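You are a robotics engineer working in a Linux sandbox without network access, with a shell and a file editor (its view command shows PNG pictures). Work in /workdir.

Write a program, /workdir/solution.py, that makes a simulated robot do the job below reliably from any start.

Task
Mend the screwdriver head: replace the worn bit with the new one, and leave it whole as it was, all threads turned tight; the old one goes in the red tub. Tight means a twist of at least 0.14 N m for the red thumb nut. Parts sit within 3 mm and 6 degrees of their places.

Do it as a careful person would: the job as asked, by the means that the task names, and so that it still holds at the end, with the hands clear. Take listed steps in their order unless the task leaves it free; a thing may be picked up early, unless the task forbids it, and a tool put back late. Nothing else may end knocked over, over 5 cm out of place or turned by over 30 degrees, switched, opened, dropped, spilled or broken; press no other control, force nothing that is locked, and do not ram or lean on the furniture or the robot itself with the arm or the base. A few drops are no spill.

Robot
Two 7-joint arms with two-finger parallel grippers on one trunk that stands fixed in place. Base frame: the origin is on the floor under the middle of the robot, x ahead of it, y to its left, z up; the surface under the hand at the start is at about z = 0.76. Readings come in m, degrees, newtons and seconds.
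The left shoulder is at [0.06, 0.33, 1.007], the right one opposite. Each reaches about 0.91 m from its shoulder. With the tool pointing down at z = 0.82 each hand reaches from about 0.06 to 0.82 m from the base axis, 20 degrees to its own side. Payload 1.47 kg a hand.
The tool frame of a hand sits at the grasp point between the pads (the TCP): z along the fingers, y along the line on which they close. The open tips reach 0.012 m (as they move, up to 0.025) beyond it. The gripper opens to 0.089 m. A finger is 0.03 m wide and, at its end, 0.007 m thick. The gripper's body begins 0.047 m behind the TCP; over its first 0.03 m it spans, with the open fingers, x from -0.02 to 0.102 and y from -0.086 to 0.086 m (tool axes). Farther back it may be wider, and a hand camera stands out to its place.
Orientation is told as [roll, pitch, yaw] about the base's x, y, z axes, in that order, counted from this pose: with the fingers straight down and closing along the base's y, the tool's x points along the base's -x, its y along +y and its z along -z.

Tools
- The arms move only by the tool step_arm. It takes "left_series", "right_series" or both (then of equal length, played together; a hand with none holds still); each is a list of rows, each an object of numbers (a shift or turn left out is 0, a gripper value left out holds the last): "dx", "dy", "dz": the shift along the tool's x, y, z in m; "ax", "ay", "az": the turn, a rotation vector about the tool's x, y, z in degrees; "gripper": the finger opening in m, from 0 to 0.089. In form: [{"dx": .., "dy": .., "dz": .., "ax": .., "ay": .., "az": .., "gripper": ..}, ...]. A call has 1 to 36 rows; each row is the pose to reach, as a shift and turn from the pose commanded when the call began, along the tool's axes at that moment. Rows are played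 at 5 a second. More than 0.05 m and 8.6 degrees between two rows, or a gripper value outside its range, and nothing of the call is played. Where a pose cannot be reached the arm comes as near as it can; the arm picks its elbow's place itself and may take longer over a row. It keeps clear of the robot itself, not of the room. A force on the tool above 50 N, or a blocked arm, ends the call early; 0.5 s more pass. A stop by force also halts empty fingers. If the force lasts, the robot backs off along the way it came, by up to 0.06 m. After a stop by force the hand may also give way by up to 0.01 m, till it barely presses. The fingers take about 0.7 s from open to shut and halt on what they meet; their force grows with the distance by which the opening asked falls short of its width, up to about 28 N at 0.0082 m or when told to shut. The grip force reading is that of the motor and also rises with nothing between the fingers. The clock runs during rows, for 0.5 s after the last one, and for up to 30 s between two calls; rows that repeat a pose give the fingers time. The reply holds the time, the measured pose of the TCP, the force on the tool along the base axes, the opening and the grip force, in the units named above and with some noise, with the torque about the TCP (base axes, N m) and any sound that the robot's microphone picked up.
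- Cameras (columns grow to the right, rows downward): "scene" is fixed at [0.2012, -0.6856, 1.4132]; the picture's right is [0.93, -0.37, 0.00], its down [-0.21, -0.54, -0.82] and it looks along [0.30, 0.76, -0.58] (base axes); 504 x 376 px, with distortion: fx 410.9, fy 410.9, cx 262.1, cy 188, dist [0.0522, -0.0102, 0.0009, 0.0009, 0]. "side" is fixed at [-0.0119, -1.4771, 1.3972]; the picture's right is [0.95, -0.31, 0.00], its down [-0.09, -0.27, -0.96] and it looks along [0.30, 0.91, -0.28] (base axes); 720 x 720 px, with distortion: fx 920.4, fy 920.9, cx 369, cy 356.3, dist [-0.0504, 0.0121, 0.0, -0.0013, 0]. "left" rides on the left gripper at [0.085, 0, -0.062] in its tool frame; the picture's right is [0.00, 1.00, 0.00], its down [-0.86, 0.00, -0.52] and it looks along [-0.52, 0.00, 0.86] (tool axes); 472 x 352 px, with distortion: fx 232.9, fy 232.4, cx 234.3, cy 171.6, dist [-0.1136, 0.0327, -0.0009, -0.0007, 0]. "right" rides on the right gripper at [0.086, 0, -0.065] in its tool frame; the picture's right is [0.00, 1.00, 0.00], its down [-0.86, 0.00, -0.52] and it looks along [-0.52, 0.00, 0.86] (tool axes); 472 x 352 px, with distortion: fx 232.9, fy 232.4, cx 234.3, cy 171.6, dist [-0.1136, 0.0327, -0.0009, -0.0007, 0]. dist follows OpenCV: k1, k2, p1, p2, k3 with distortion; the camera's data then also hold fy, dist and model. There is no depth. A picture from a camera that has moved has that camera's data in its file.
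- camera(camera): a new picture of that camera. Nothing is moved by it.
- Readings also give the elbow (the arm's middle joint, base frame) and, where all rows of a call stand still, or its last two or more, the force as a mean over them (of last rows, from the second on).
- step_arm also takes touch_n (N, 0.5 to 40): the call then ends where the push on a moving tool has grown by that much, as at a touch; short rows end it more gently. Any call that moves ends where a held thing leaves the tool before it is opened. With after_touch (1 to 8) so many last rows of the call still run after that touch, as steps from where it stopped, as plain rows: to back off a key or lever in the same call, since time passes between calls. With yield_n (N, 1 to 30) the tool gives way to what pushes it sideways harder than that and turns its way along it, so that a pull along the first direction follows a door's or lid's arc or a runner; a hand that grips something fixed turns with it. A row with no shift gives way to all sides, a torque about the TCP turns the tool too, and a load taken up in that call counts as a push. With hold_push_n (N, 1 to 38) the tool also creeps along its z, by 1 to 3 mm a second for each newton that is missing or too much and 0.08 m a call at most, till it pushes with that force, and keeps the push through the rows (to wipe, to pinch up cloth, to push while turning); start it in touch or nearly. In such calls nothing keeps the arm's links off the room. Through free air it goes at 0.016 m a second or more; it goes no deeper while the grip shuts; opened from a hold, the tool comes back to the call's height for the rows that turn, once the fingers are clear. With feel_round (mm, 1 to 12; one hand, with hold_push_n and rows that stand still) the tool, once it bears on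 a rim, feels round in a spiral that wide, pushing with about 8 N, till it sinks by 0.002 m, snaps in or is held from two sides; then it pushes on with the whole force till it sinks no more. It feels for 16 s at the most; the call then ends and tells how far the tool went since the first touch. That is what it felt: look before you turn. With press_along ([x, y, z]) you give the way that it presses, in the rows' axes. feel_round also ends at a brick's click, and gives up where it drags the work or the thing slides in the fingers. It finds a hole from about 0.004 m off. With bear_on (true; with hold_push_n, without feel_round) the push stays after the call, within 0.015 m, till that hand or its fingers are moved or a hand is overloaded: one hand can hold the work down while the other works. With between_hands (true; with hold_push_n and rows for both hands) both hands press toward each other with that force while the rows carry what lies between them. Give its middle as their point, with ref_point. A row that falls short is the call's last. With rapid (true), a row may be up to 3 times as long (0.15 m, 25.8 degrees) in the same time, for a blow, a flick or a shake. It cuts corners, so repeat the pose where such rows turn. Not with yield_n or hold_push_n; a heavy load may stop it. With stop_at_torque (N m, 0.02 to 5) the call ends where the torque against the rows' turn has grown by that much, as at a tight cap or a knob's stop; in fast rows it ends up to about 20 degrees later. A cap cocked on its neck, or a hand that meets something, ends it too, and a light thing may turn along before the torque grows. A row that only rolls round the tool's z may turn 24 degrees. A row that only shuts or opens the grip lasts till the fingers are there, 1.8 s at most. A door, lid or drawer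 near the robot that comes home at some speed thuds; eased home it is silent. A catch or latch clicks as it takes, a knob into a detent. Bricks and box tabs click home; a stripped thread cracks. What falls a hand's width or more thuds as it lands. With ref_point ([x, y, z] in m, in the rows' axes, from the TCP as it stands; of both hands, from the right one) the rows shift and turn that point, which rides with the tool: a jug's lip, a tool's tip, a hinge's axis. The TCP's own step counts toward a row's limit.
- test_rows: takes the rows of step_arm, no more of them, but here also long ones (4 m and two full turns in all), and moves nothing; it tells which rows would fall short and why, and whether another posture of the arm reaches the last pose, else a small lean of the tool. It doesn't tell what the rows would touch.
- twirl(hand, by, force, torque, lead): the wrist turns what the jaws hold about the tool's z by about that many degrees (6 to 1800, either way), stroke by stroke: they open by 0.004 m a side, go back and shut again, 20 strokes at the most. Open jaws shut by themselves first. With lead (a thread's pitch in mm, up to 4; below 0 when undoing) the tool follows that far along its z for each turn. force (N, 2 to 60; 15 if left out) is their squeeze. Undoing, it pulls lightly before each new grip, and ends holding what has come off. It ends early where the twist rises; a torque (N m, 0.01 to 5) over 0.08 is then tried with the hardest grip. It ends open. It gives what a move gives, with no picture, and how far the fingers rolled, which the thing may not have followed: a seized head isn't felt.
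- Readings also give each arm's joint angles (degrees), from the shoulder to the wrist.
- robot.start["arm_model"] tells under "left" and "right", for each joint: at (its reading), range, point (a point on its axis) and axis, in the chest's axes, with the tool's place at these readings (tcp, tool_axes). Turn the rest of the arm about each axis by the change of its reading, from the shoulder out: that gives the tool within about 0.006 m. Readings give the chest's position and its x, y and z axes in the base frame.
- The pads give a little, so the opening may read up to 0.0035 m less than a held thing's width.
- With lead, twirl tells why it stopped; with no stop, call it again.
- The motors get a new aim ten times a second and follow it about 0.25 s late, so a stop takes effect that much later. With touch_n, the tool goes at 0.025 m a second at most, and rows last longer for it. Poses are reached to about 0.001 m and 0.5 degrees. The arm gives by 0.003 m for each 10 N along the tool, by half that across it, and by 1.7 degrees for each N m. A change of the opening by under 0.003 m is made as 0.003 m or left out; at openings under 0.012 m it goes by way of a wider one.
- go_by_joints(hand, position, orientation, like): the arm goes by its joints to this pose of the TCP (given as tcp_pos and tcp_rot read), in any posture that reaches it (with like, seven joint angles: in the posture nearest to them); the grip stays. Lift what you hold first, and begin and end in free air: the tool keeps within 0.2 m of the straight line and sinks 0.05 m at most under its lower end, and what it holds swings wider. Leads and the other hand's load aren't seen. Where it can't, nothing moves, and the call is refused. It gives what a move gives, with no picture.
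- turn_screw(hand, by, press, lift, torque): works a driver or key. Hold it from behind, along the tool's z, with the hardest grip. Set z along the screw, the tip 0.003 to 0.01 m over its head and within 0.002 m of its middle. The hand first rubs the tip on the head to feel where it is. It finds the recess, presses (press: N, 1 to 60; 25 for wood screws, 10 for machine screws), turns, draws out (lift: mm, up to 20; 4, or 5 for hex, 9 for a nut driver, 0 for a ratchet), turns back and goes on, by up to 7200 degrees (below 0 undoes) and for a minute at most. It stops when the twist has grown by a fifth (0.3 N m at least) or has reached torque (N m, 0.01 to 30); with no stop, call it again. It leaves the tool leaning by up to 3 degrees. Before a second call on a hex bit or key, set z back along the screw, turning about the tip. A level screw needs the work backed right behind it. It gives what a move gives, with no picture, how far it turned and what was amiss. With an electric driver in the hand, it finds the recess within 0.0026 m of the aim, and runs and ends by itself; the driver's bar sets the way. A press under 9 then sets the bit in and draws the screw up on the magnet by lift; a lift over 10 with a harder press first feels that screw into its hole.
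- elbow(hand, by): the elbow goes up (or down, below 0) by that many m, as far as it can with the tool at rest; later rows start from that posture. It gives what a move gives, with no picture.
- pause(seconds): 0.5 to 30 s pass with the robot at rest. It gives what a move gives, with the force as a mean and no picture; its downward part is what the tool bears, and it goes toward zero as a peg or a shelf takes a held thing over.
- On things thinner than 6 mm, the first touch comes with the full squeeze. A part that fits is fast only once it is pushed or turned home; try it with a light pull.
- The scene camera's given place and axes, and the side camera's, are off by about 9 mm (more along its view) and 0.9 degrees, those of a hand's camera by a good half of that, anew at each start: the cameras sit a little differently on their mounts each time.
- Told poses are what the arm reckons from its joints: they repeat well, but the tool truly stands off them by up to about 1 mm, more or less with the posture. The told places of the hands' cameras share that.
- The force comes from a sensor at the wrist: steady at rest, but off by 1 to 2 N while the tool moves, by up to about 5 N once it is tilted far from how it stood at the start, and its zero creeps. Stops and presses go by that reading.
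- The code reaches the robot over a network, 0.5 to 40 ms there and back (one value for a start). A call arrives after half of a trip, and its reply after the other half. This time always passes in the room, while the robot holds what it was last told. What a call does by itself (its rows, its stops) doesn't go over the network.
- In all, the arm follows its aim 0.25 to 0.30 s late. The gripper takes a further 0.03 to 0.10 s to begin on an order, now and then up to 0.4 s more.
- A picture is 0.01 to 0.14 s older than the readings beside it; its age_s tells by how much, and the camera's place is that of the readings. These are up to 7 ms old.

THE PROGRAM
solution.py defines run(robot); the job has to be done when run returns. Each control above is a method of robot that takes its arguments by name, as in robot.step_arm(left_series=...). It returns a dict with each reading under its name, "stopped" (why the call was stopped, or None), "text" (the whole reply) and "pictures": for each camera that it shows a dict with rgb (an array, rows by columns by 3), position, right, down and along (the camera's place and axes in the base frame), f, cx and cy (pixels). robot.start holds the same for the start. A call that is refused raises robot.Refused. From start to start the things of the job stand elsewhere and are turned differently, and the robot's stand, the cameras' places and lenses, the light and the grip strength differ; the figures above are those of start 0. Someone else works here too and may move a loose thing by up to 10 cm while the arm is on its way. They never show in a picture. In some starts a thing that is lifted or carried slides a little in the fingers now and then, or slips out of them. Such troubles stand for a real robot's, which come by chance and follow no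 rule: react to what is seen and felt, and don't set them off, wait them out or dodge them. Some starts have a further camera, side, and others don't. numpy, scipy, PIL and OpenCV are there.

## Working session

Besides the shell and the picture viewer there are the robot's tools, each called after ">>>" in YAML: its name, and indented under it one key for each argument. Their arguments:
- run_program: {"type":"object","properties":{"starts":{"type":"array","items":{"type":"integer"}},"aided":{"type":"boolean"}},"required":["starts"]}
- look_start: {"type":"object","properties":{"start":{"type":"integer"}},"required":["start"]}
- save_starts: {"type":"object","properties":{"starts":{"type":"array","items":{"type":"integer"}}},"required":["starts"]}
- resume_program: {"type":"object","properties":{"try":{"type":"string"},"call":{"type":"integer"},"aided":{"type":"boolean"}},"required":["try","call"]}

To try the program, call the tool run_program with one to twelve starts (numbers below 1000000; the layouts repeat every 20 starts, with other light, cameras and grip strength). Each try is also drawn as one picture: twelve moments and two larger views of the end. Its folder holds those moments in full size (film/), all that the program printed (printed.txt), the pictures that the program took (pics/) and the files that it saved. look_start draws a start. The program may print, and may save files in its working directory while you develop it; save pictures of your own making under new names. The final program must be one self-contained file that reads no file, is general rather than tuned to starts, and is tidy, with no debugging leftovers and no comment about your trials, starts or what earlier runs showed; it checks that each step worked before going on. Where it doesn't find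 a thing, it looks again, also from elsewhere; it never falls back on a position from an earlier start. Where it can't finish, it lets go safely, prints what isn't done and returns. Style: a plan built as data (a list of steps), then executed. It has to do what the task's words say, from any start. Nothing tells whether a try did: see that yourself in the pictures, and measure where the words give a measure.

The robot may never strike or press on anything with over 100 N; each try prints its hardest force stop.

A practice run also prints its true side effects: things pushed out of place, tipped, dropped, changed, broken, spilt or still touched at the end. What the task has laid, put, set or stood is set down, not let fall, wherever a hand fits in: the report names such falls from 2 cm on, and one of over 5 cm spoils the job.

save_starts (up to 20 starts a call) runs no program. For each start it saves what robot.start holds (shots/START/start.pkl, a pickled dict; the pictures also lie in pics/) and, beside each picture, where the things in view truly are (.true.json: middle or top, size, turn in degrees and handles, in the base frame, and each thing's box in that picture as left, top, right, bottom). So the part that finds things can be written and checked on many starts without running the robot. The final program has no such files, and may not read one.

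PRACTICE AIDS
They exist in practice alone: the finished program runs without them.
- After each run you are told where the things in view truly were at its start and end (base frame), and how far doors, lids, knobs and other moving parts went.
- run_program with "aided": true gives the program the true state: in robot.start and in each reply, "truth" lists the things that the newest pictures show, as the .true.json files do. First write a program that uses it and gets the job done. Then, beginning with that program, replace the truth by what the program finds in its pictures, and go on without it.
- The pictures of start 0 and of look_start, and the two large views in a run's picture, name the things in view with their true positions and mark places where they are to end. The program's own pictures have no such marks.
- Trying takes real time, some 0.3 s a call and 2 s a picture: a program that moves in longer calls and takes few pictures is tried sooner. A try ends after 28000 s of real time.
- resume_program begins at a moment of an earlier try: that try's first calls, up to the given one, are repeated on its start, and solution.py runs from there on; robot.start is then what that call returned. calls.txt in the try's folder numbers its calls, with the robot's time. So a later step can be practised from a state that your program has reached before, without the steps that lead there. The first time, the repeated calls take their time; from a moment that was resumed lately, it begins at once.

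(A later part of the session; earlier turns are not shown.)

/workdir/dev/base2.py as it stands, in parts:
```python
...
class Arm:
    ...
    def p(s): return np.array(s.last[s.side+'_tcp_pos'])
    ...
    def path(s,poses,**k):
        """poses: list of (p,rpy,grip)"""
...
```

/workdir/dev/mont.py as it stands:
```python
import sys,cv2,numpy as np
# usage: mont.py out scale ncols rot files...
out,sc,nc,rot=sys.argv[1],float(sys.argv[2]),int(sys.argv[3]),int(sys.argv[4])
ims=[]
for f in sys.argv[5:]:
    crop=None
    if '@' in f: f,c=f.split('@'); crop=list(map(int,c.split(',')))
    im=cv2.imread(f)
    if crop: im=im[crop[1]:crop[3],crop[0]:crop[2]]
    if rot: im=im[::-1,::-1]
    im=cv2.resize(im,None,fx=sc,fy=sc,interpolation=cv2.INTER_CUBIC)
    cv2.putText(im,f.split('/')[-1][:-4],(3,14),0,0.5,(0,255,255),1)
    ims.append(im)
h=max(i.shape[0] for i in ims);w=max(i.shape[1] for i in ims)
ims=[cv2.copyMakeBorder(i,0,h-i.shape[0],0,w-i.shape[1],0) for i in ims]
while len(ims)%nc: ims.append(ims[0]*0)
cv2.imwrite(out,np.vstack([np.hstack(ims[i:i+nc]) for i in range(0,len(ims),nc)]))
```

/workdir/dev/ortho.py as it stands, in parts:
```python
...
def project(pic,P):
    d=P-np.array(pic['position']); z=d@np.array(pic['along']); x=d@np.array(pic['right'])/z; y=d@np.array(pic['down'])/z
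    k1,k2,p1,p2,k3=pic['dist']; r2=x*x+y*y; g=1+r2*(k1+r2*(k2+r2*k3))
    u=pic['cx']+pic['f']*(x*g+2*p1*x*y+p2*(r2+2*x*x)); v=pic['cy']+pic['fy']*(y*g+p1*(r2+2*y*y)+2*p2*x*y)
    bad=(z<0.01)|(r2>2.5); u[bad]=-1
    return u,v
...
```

```bash
cd /workdir; ls runs; python3 dev/mont.py m.png 0.7 6 0 $(for d in $(ls -d runs/* | tail -6); do echo $d/survey0.png $d/survey1.png $d/survey2.png $d/cal0.png $d/cal1.png $d/bit1.png; done)
```

```text
002_start2
003_start2
004_start2
005_start2
006_start2
007_start2
008_start2
009_start2
010_start2
011_start1
011_start12
011_start17
011_start18
011_start19
011_start6[ WARN:0@0.035] global loadsave.cpp:275 findDecoder imread_('runs/011_start1/bit1.png'): can't open/read file: check file path/integrity
Traceback (most recent call last):
  File "/workdir/dev/mont.py", line 11, in <module>
    im=cv2.resize(im,None,fx=sc,fy=sc,interpolation=cv2.INTER_CUBIC)
cv2.error: OpenCV(4.12.0) /io/opencv/modules/imgproc/src/resize.cpp:4208: error: (-215:Assertion failed) !ssize.empty() in function 'resize'
```

View /workdir/m.png

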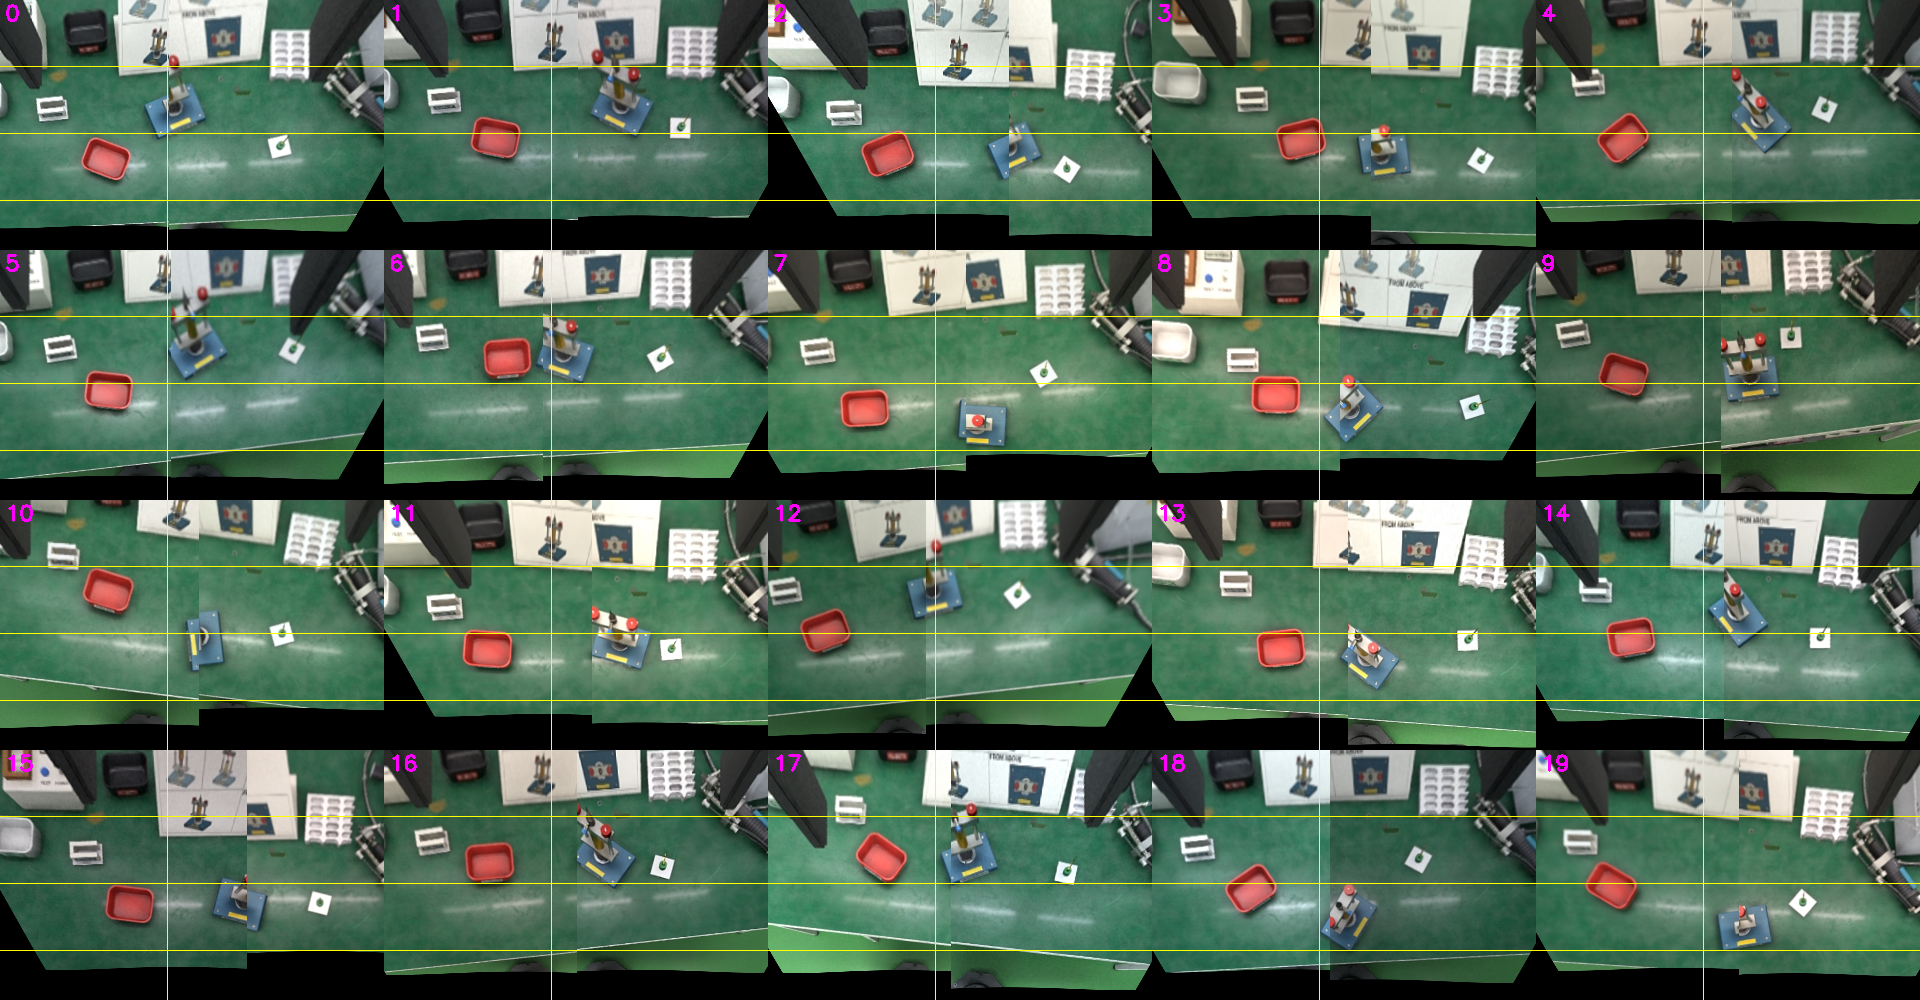

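```bash
cd /workdir; ls; ls dev; cat dev/base2.py; ls runs; ls runs/011_start1
```

```text
all_scene.png
dev
lay.py
m.png
m2.png
m3.png
pics
runs
shots
solution.py
start0
base.py
base2.py
e1.py
e10.py
e2.py
e3.py
e4.py
e5.py
e6.py
e7.py
e8.py
e9.py
mont.py
ortho.py
import numpy as np, cv2, json, time
from scipy.spatial.transform import Rotation as Rot
Z=np.array([0,0,1.])
R0=np.diag([-1.,1.,-1.])
def rpy2R(r): return Rot.from_euler('xyz',r,degrees=True).as_matrix()@R0
def R2rpy(R): return Rot.from_matrix(R@R0).as_euler('xyz',degrees=True)
def wrap(a): return (a+180)%360-180
def unit(deg): return np.array([np.cos(np.radians(deg)),np.sin(np.radians(deg)),0])
def row(d=(0,0,0),a=(0,0,0),grip=None):
    r=dict(zip(['dx','dy','dz','ax','ay','az'],map(float,np.r_[d,a])))
    if grip is not None: r['gripper']=float(grip)
    return r
class Arm:
    def __init__(s,robot,side,st): s.r=robot; s.side=side; s.st=st; s.sg=1 if side=='right' else -1; s.sync()
    def sync(s): s.cp,s.cr=s.p,s.rpy
    @property
    def last(s): return s.st['last']
    @property
    def p(s): return np.array(s.last[s.side+'_tcp_pos'])
    @property
    def rpy(s): return np.array(s.last[s.side+'_tcp_rot'])
    @property
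    def R(s): return rpy2R(s.rpy)
    @property
    def F(s): return np.array(s.last[s.side+'_contact_force'])
    @property
    def T(s): return np.array(s.last[s.side+'_torque'])
    @property
    def w(s): return s.last[s.side+'_grip_width']
    @property
    def q(s): return np.array(s.last[s.side+'_joint angles'])
    def phi(s,p): return np.degrees(np.arctan2(p[1]+0.33*s.sg,p[0]-0.06))
    def call(s,name,**k):
        r=getattr(s.r,name)(**k)
        if s.side+'_tcp_pos' in r: s.st['last']=r
        return r
    def rows(s,rows,**k): return s.call('step_arm',**{s.side+'_series':rows},**k)
    def path(s,poses,**k):
        """poses: list of (p,rpy,grip)"""
        for i in range(0,len(poses),36):
            Ra=rpy2R(s.cr); ch=poses[i:i+36]
            r=s.rows([row(Ra.T@(p-s.cp),Rot.from_matrix(Ra.T@rpy2R(o)).as_rotvec(degrees=True),g) for p,o,g in ch],**k)
            if r['stopped'] or 'hold_push_n' in k or 'yield_n' in k: s.sync(); return r
            s.cp,s.cr=ch[-1][0].copy(),ch[-1][1].copy()
            if np.linalg.norm(s.cp-s.p)>0.008: print('FAR',s.cp,s.p,extra(r)); s.sync()
        return r
    def line(s,p0,o0,p1,o1,grip=None,step=0.04,astep=8):
        n=int(max(1,np.ceil(np.linalg.norm(p1-p0)/step),np.ceil(np.linalg.norm(o1-o0)/astep)))
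        return [(p0+(p1-p0)*i/n,o0+(o1-o0)*i/n,grip) for i in range(1,n+1)]
    def move(s,p,psi=None,grip=None,pitch=0,step=0.04,astep=8,hold=0,**k):
        p=np.array(p,float); o=s.cr.copy()
        if psi is not None:
            j7=s.sg*s.q[6]+s.phi(p)-s.phi(s.cp)
            d=wrap(psi-o[2]); d=min([d-360,d,d+360],key=lambda x:abs(j7-x))
            o=np.array([0,pitch,o[2]+d])
            if abs(d)>40 and np.abs(o[:2]-s.cr[:2]).max()<1.5:
                o1=o.copy(); o1[:2]=s.cr[:2]
                if abs(j7-s.phi(p)+s.phi(s.cp)-d)<170: s.path(s.line(s.cp,s.cr,s.cp,o1,grip,astep=22))
        P=s.line(s.cp,s.cr,p,o,grip,step,astep)
        return s.path(P+P[-1:]*hold,**k)
    def shift(s,d,**k): return s.move(s.cp+d,**k)
    def toz(s,z,**k): return s.move([s.cp[0],s.cp[1],z],**k)
    def grip(s,w,hold=1): return s.path([(s.cp,s.cr,w)]*(1+hold))
    def jump(s,p,psi):
        phi=s.phi(p)
        r=s.call('go_by_joints',hand=s.side,position=list(map(float,p)),orientation=[0,0,float(wrap(psi))],like=[float(s.sg*phi),0.,0.,110.,0.,70.,float(s.sg*wrap(phi-psi+180))])
        s.cp,s.cr=np.array(p,float),np.array([0,0,wrap(psi)],float)
        return r
    def show(s,tag=''):
        l=s.last; q=s.side
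        print(tag,'t',l['time_s'],l[q+'_tcp_pos'],l[q+'_tcp_rot'],'e',np.round((s.p-s.cp)*1000,1).tolist(),'F',l[q+'_contact_force'],'T',l[q+'_torque'],'w',l[q+'_grip_width'],'g',l[q+'_grasp_force'],'j7',s.q[6],*[x[:230] for x in extra(l)])
def extra(r):
    return [l.replace("; the commanded pose now lies on the row's line, as far along as the tool got",'').replace('the force on the tool changed by as much as was asked','TOUCH') for l in r['text'].split('\n') if not l.startswith(('left_','right_','chest','time_s','right joints allow','left joints allow'))]
def save(name,pic,r=None):
    cv2.imwrite(name+'.png',pic['rgb'][:,:,::-1])
    d={k:(v.tolist() if hasattr(v,'tolist') else v) for k,v in pic.items() if k!='rgb'}
    if r is not None:
        d['read']={k:v for k,v in r.items() if k not in('pictures','text','arm_model')}
    json.dump(d,open(name+'.json','w'))
def thing(r,name):
    return [t for t in r.get('truth',[]) if t['name']==name]
def snap(A,n,cam=None):
    cam=cam or A.side
    r=A.r.camera(camera=cam); save(n,r['pictures'][cam],dict(A.last,truth=r.get('truth'))); return r
def tr(r,*only):
    for t in r.get('truth',[]):
        if any(k in t['name'] for k in only): print('    T',t['name'],t.get('centre'),t.get('size'),t.get('yaw'),t.get('tilt'),t.get('foot_top_z'))
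002_start2
003_start2
004_start2
005_start2
006_start2
007_start2
008_start2
009_start2
010_start2
011_start1
011_start12
011_start17
011_start18
011_start19
011_start6
bit0.json
bit0.png
cal0.json
cal0.png
cal1.json
cal1.png
cal2.json
cal2.png
cal3.json
cal3.png
calls.txt
film
film.png
pics
printed.txt
solution.py
survey0.json
survey0.png
survey1.json
survey1.png
survey2.json
survey2.png
```

```bash
cd /workdir; cat dev/mont.py dev/ortho.py dev/e10.py; cat dev/e9.py
```

```text
import sys,cv2,numpy as np
# usage: mont.py out scale ncols rot files...
out,sc,nc,rot=sys.argv[1],float(sys.argv[2]),int(sys.argv[3]),int(sys.argv[4])
ims=[]
for f in sys.argv[5:]:
    crop=None
    if '@' in f: f,c=f.split('@'); crop=list(map(int,c.split(',')))
    im=cv2.imread(f)
    if crop: im=im[crop[1]:crop[3],crop[0]:crop[2]]
    if rot: im=im[::-1,::-1]
    im=cv2.resize(im,None,fx=sc,fy=sc,interpolation=cv2.INTER_CUBIC)
    cv2.putText(im,f.split('/')[-1][:-4],(3,14),0,0.5,(0,255,255),1)
    ims.append(im)
h=max(i.shape[0] for i in ims);w=max(i.shape[1] for i in ims)
ims=[cv2.copyMakeBorder(i,0,h-i.shape[0],0,w-i.shape[1],0) for i in ims]
while len(ims)%nc: ims.append(ims[0]*0)
cv2.imwrite(out,np.vstack([np.hstack(ims[i:i+nc]) for i in range(0,len(ims),nc)]))
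import pickle,numpy as np,cv2,json,glob
def project(pic,P):
    d=P-np.array(pic['position']); z=d@np.array(pic['along']); x=d@np.array(pic['right'])/z; y=d@np.array(pic['down'])/z
    k1,k2,p1,p2,k3=pic['dist']; r2=x*x+y*y; g=1+r2*(k1+r2*(k2+r2*k3))
    u=pic['cx']+pic['f']*(x*g+2*p1*x*y+p2*(r2+2*x*x)); v=pic['cy']+pic['fy']*(y*g+p1*(r2+2*y*y)+2*p2*x*y)
    bad=(z<0.01)|(r2>2.5); u[bad]=-1
    return u,v
if __name__=='__main__':
  ims=[]
  for s in range(20):
    st=pickle.load(open(f'shots/{s}/start.pkl','rb'))
    X,Y=np.meshgrid(np.arange(0.9,0.15,-0.003),np.arange(0.5,-0.65,-0.003),indexing='ij'); P=np.stack([X,Y,0*X+0.76],-1)
    o=[]
    for c in('left','right'):
        u,v=project(st['pictures'][c],P); o.append(cv2.remap(st['pictures'][c]['rgb'],u.astype('f'),v.astype('f'),1))
    ym=(st['left_tcp_pos'][1]+st['right_tcp_pos'][1])/2
    im=np.where((Y>ym)[...,None],o[0],o[1])[:,:,::-1].copy()
    for x in(0.3,0.5,0.7): cv2.line(im,(0,int((0.9-x)/0.003)),(400,int((0.9-x)/0.003)),(0,255,255),1)
    cv2.line(im,(167,0),(167,300),(0,255,255),1); cv2.putText(im,str(s),(5,20),0,0.7,(255,0,255),2)
    ims.append(im)
  cv2.imwrite('m.png',np.vstack([np.hstack(ims[i*5:i*5+5]) for i in range(4)]))
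CAM=np.array([0.086,0,-0.065]); ALONG=np.array([-0.519,0,0.855])
def view(t,d,psi,pitch):
    R=rpy2R([0,pitch,psi]); return np.array(t)-R@ALONG*d-R@CAM
def run(robot):
    st={'last':robot.start}
    A=Arm(robot,'right',st); L=Arm(robot,'left',st)
    L.move([0.22,0.5,1.18]); L.show('L')
    p=view([0.47,-0.45,0.76],0.44,270,31)
    A.jump([0.42,-0.4,1.15],270); A.show('jump'); print(A.q)
    for i,y in enumerate((-0.45,-0.2,0.05)):
        A.move(view([0.47,y,0.76],0.44,270,31),270,pitch=31,hold=1); r=snap(A,f'survey{i}'); A.show(); print(A.q)
        for t in thing(r,'service stand'): S=np.array(t['centre']); yaw=t['yaw']
        for t in thing(r,'green bit stand'): B=np.array(t['centre'])
    S[2]=0.86; B[2]=0.78
    for i,(a,d) in enumerate([(310,0.22),(225,0.20),(135,0.22),(50,0.20)]):
        ps=A.phi(S)+a
        A.move(view(S,d,ps,0),ps,hold=1); snap(A,f'cal{i}'); A.show()
    A.toz(1.0)
    for i,(a,d) in enumerate([(90,0.2),(180,0.2)]):
        ps=A.phi(B)+a
        p=view(B,d,ps,15); A.move([p[0],p[1],1.0],ps,pitch=15); A.move([p[0],p[1],max(p[2],0.9)],hold=1); snap(A,f'bit{i}'); A.show(); A.toz(1.0)
def probe(A,P,d,z0,z1,n,offs,tn=4):
    for o in offs:
        A.move(P+d*o/1000+Z*z0,hold=1); p=A.p
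        A.toz(z1,touch_n=tn,step=0.003)
        print(n,'off',o,'true',round(float((p-P)@d*1000),1),'lat',round(float((p-P)@np.cross(Z,d)*1000),1),'end',round(float((A.p-P)@d*1000),1),'z',A.p[2],'F',A.F.tolist(),extra(A.last))
        A.toz(z0,step=0.005)
def pick(A,P,psi,z,w,n,zs=0.97):
    A.move(np.array([P[0],P[1],zs]),psi,grip=w); A.toz(z+0.02); A.toz(z,touch_n=3,hold=1); A.grip(0); A.show('picked '+n); A.toz(zs)
def run(robot):
    st={'last':robot.start}
    A=Arm(robot,'right',st); L=Arm(robot,'left',st)
    S=np.array([0.4511,-0.2384,0]); yaw=-65
    ex=unit(yaw); psi=yaw+180; ey=unit(yaw+90)
    pick(A,[0.3802,-0.0395],psi,0.7885,0.028,'spring')
    A.move(S+Z*0.97,psi); A.toz(0.925); A.toz(0.875,touch_n=2,step=0.004); A.show('spring'); A.grip(0.028); A.toz(0.97); tr(snap(A,'spring'),'spring')
    pick(A,[0.4388,-0.0104],psi,0.8085,0.04,'barrel',1.0)
    A.move(S+Z*1.0,psi); A.toz(0.925)
    probe(A,S,ey,0.922,0.893,'barrel',[0,1,2,-2,3])
    A.move(S+Z*0.922); A.toz(0.868,touch_n=4,step=0.004); A.show('barrel'); A.grip(0.038); A.toz(0.97); tr(snap(A,'barrel'),'barrel','spring')
    pick(A,[0.5602,-0.0995],psi,0.786,0.036,'yoke',0.98)
    Y=S+0.023*ex
    A.move(Y+Z*0.98,psi); A.toz(0.93); tr(snap(A,'yoke0'),'yoke')
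    probe(A,Y,ey,0.929,0.918,'yoke y',[0,1,2,-1,-2])
    probe(A,Y,ex,0.929,0.918,'yoke x',[1,2,-1,-2])
    A.move(Y+Z*0.929); A.toz(0.895,touch_n=5,step=0.003); A.show('yoke'); tr(snap(A,'yoke1'),'yoke'); A.grip(0.036); A.toz(0.97); tr(snap(A,'yoke2'),'yoke')
    pick(A,[0.42,-0.08],psi,0.7865,0.034,'nut')
    N=np.array([0.4678,-0.2747,0]); hi=A.phi(N)+330
    A.move(N+Z*0.97,hi); A.toz(0.93); tr(snap(A,'nut0'),'nut')
    probe(A,N,ey,0.929,0.919,'nut y',[0,1,2,-1,-2])
    A.move(N+Z*0.929); A.toz(0.912,touch_n=3,step=0.002); A.show('nut'); tr(snap(A,'nut1'),'nut')
```

```bash
cd /workdir; python3 dev/mont.py m.png 1 4 0 runs/011_start{1,6,17}/{survey0,survey1,survey2,bit0}.png; python3 dev/mont.py m2.png 1 4 0 runs/011_start{1,6,17}/cal{0,1,2,3}.png; python3 -c "
import json
d=json.load(open('runs/011_start1/cal0.json'))
for k,v in d.items():
    if k!='read': print(k,v)
for t in d['read']['truth']: print(t)
"
```

```text
position [0.4748, -0.139, 1.0488]
right [0.5928, 0.8054, 0.0029]
down [0.6882, -0.5086, 0.5174]
along [0.4182, -0.3047, -0.8557]
f 232.9
cx 234.3
cy 171.6
fy 232.4
dist [-0.1136, 0.0327, -0.0009, -0.0007, 0.0]
model radial
age_s 0.08
{'name': 'service stand', 'centre': [0.568, -0.207, 0.83], 'size': [0.15, 0.11, 0.139], 'yaw': -116.0, 'tilt': 0, 'foot_top_z': [0.76, 0.899]}
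{'name': 'new bit', 'centre': [0.514, -0.379, 0.8], 'size': [0.006, 0.006, 0.068], 'yaw': -91.0, 'tilt': 0, 'foot_top_z': [0.766, 0.834]}
{'name': 'brass barrel', 'centre': [0.568, -0.207, 0.848], 'size': [0.026, 0.025, 0.05], 'yaw': -116.0, 'tilt': 0, 'foot_top_z': [0.823, 0.873]}
{'name': 'nose yoke', 'centre': [0.56, -0.203, 0.897], 'size': [0.1, 0.043, 0.048], 'yaw': -116.0, 'tilt': 0, 'foot_top_z': [0.873, 0.921]}
{'name': 'red thumb nut', 'centre': [0.586, -0.171, 0.891], 'size': [0.022, 0.021, 0.012], 'yaw': -116.0, 'tilt': 0, 'foot_top_z': [0.885, 0.897]}
{'name': 'red thumb nut', 'centre': [0.55, -0.243, 0.891], 'size': [0.022, 0.021, 0.012], 'yaw': -116.0, 'tilt': 0, 'foot_top_z': [0.885, 0.897]}
{'name': 'head scrap', 'top': [0.472, 0.163, 0.764], 'size': [0.113, 0.08], 'yaw': -102.0}
{'name': 'tape strip', 'centre': [0.629, -0.256, 0.76], 'size': [0.047, 0.012, 0.0], 'yaw': -89.0, 'tilt': 0, 'foot_top_z': [0.76, 0.76]}
{'name': 'round sticker', 'centre': [0.673, -0.191, 0.76], 'size': [0.014, 0.013, 0.0], 'yaw': -18.0, 'tilt': 0, 'foot_top_z': [0.76, 0.76]}
{'name': 'green bit stand', 'centre': [0.514, -0.379, 0.769], 'size': [0.06, 0.06, 0.018], 'yaw': -91.0, 'tilt': 0, 'foot_top_z': [0.76, 0.778]}
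{'name': 'screwdriver head leaflet', 'centre': [0.791, -0.091, 0.893], 'size': [0.42, 0.193, 0.265], 'yaw': -86.0, 'tilt': 0, 'foot_top_z': [0.76, 1.025]}
{'name': 'torn foam tray', 'centre': [0.728, -0.408, 0.767], 'size': [0.134, 0.144, 0.014], 'yaw': -92.0, 'tilt': 0, 'foot_top_z': [0.76, 0.774]}
{'name': 'red tub', 'centre': [0.472, 0.163, 0.777], 'size': [0.125, 0.092, 0.034], 'yaw': -102.0, 'tilt': 0, 'foot_top_z': [0.76, 0.794]}
```

View /workdir/m.png

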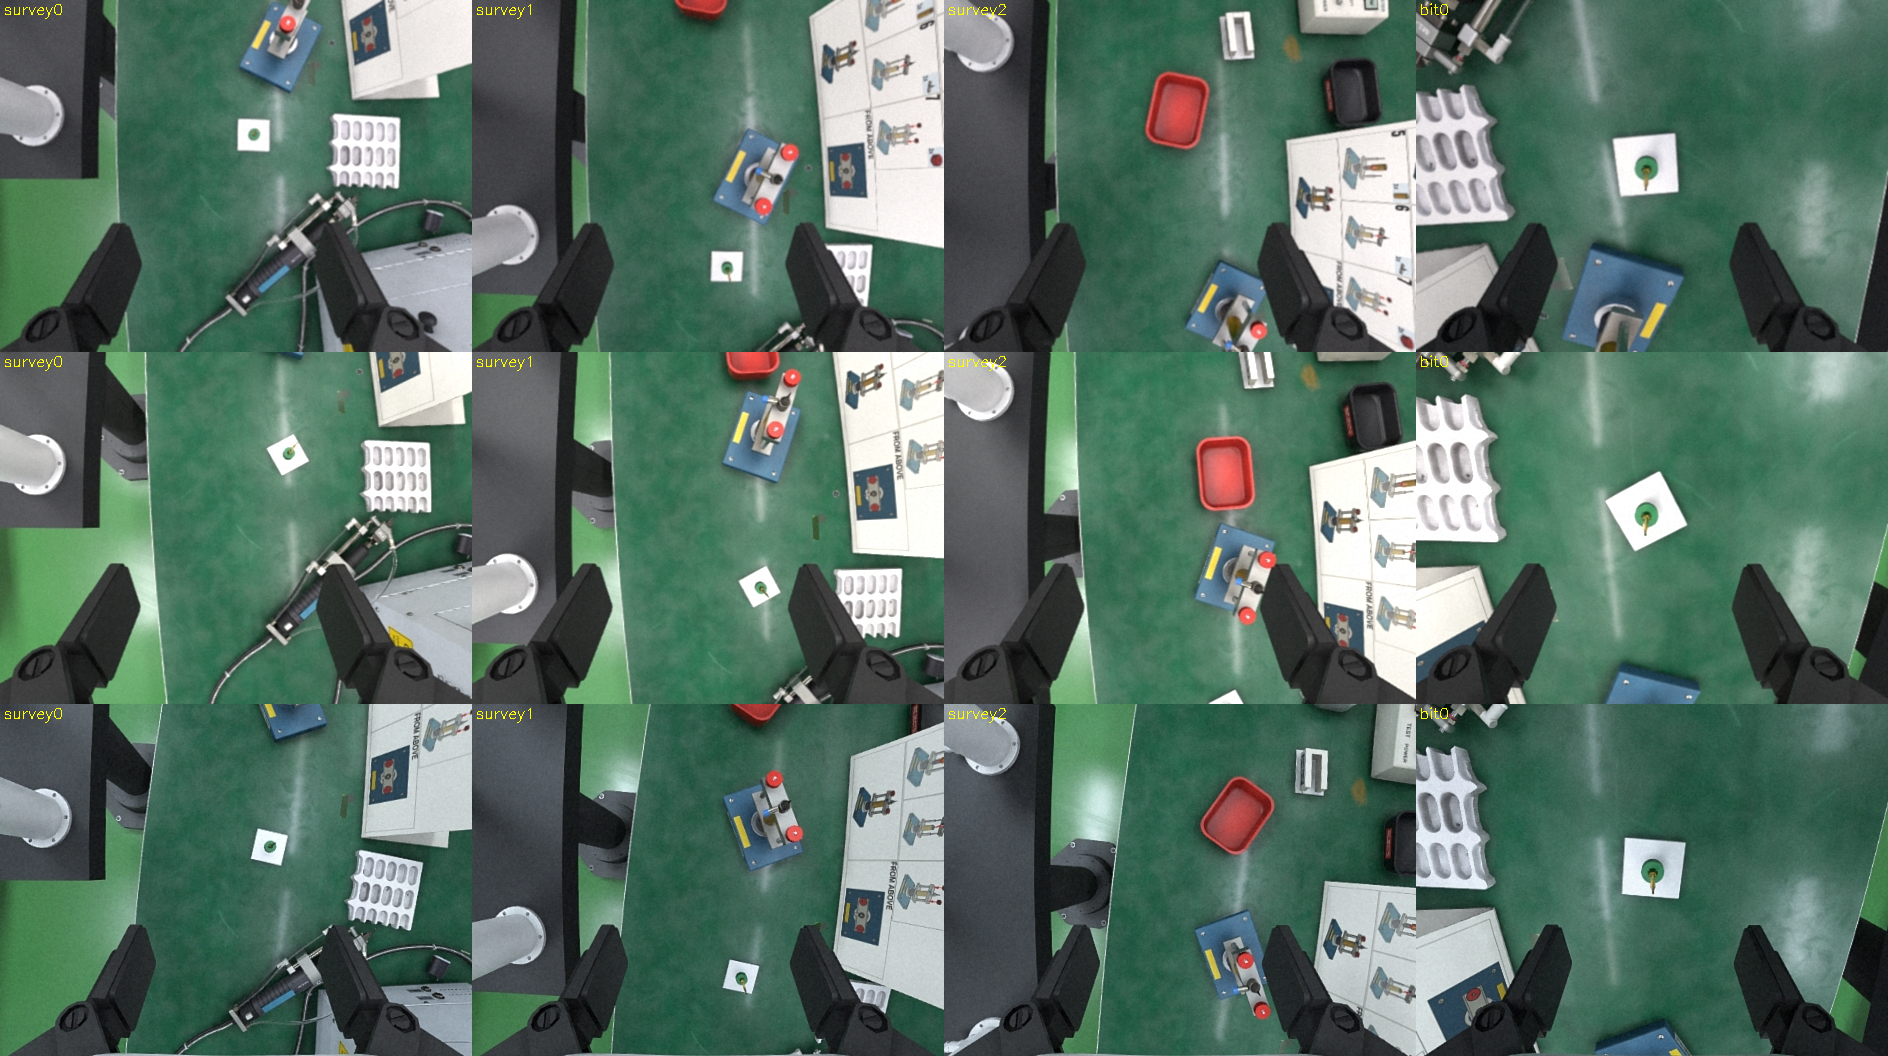

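View /workdir/m2.png

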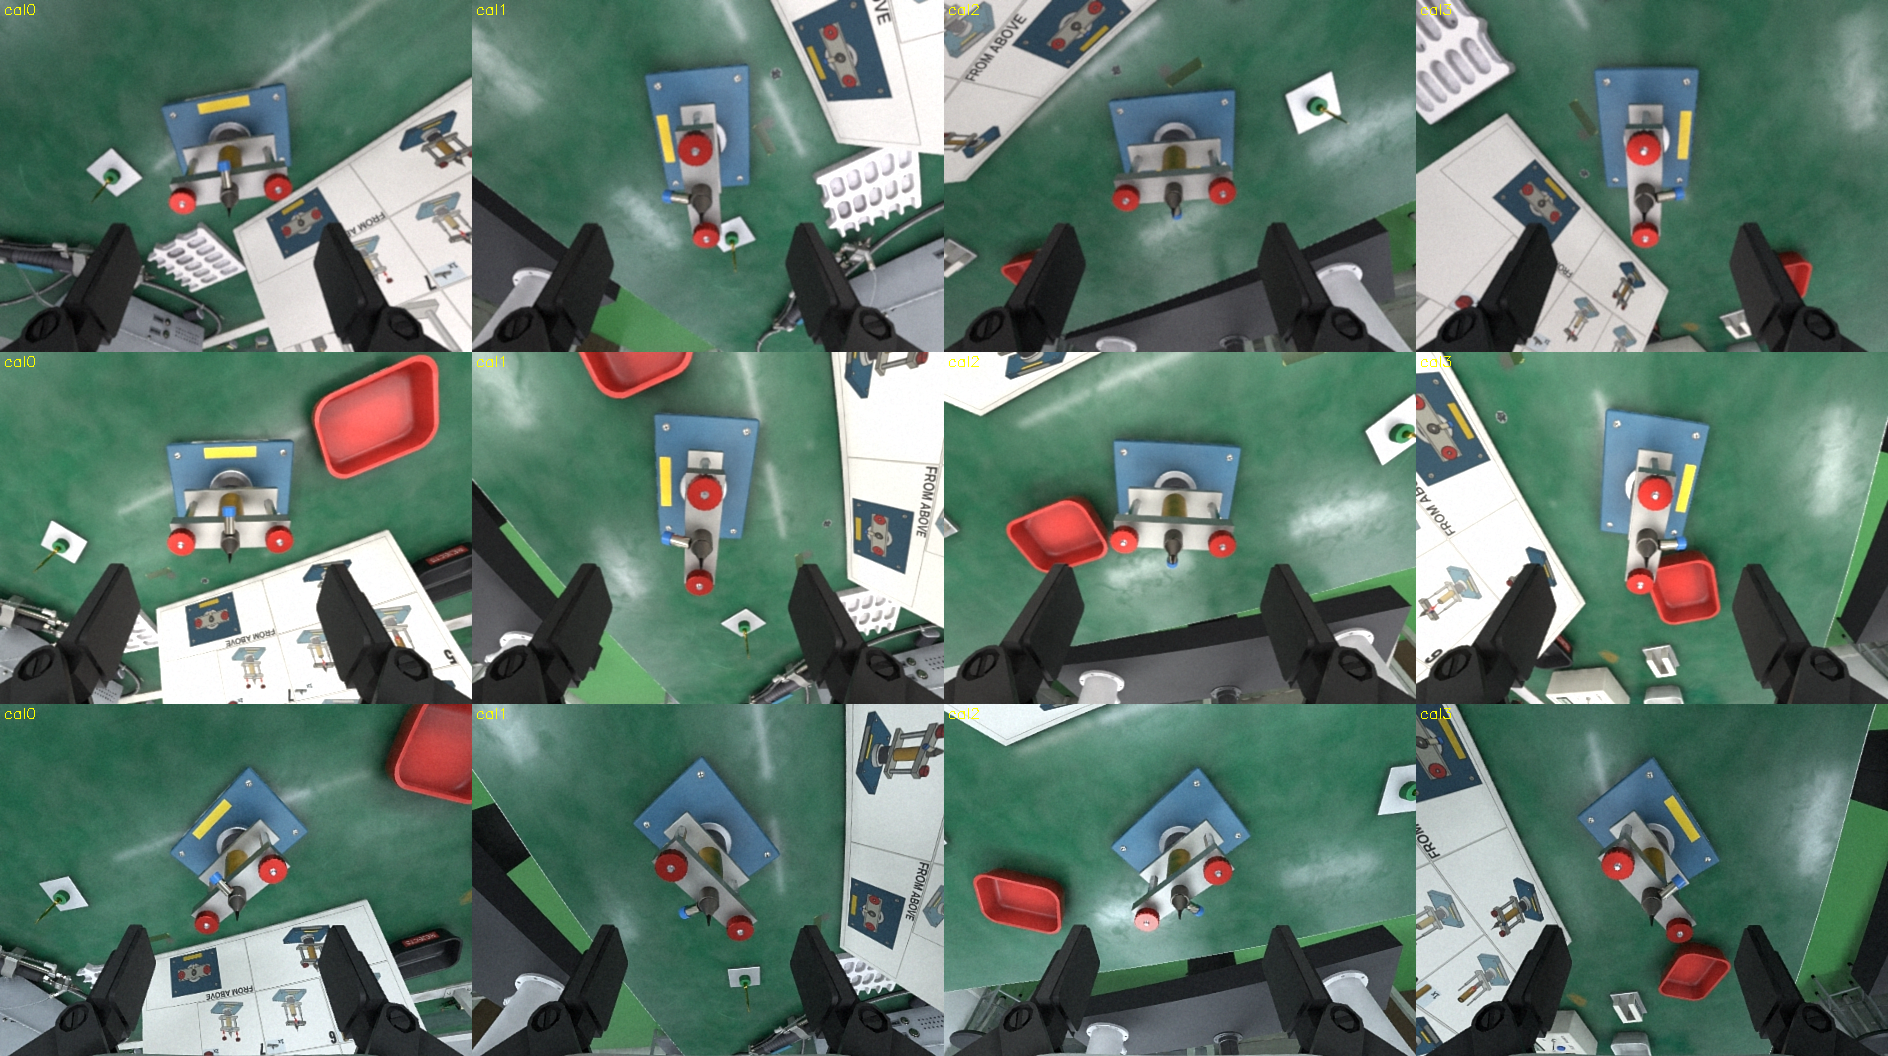

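```bash
cd /workdir; cat > dev/ld.py <<'E'
import json,cv2,numpy as np
def load(f):
    f=f[:-4] if f.endswith('.png') else f[:-5] if f.endswith('.json') else f
    d=json.load(open(f+'.json')); d['rgb']=cv2.imread(f+'.png')[:,:,::-1].copy(); return d
def T(d,name): return [t for t in d['read']['truth'] if t['name']==name]
E
cat > dev/t1.py <<'E'
import sys; sys.path.insert(0,'dev')
from ld import *; from ortho import project
ims=[]
for s in (1,6,12,17,18,19):
    X,Y=np.meshgrid(np.arange(0.85,0.12,-0.002),np.arange(0.42,-0.70,-0.002),indexing='ij'); P=np.stack([X,Y,0*X+0.76],-1)
    best=None
    for i in range(3):
        d=load(f'runs/011_start{s}/survey{i}'); u,v=project(d,P)
        o=cv2.remap(d['rgb'],u.astype('f'),v.astype('f'),1)
        c=np.abs(Y-d['position'][1]-0.03)
        if best is None: best=c; im=o
        else: m=c<best; im[m]=o[m]; best=np.minimum(best,c)
    hsv=cv2.cvtColor(im,cv2.COLOR_RGB2HSV)
    def at(p): 
        i,j=int((0.85-p[0])/0.002),int((0.42-p[1])/0.002); return np.median(im[i-2:i+3,j-2:j+3].reshape(-1,3),0),np.median(hsv[i-2:i+3,j-2:j+3].reshape(-1,3),0)
    print(s,'mat',at((0.42,-0.55)),at((0.4,0.0)),'floor',at((0.2,-0.5)))
    ims.append(im[:,:,::-1])
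cv2.imwrite('m.png',np.vstack([np.hstack(ims[:3]),np.hstack(ims[3:])]))
E
python3 dev/t1.py; python3 dev/mont.py m2.png 4 3 0 runs/011_start{1,6,17}/cal0.png@150,50,320,240 runs/011_start{12,18,19}/cal1.png@150,50,320,260
```

```text
1 mat (array([ 59., 110.,  87.]), array([ 76., 118., 110.])) (array([43., 94., 71.]), array([ 77., 138.,  94.])) floor (array([ 96., 140., 100.]), array([ 63.,  81., 140.]))
6 mat (array([ 49., 112.,  81.]), array([ 75., 142., 112.])) (array([ 59., 110.,  84.]), array([ 75., 119., 110.])) floor (array([121., 174., 123.]), array([ 61.,  78., 174.]))
12 mat (array([ 49., 112.,  81.]), array([ 75., 143., 112.])) (array([ 63., 111.,  85.]), array([ 73., 111., 111.])) floor (array([ 98., 149.,  99.]), array([ 61.,  88., 149.]))
17 mat (array([49., 98., 78.]), array([ 78., 128.,  98.])) (array([53., 98., 79.]), array([ 78., 120.,  98.])) floor (array([ 93., 145., 106.]), array([ 67.,  91., 145.]))
18 mat (array([45., 91., 70.]), array([ 76., 127.,  91.])) (array([36., 80., 60.]), array([ 77., 142.,  80.])) floor (array([ 72., 111.,  79.]), array([ 65.,  89., 111.]))
19 mat (array([ 73., 120.,  91.]), array([ 71., 100., 120.])) (array([ 59., 109.,  79.]), array([ 73., 116., 109.])) floor (array([145., 183., 138.]), array([ 56.,  61., 183.]))
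```

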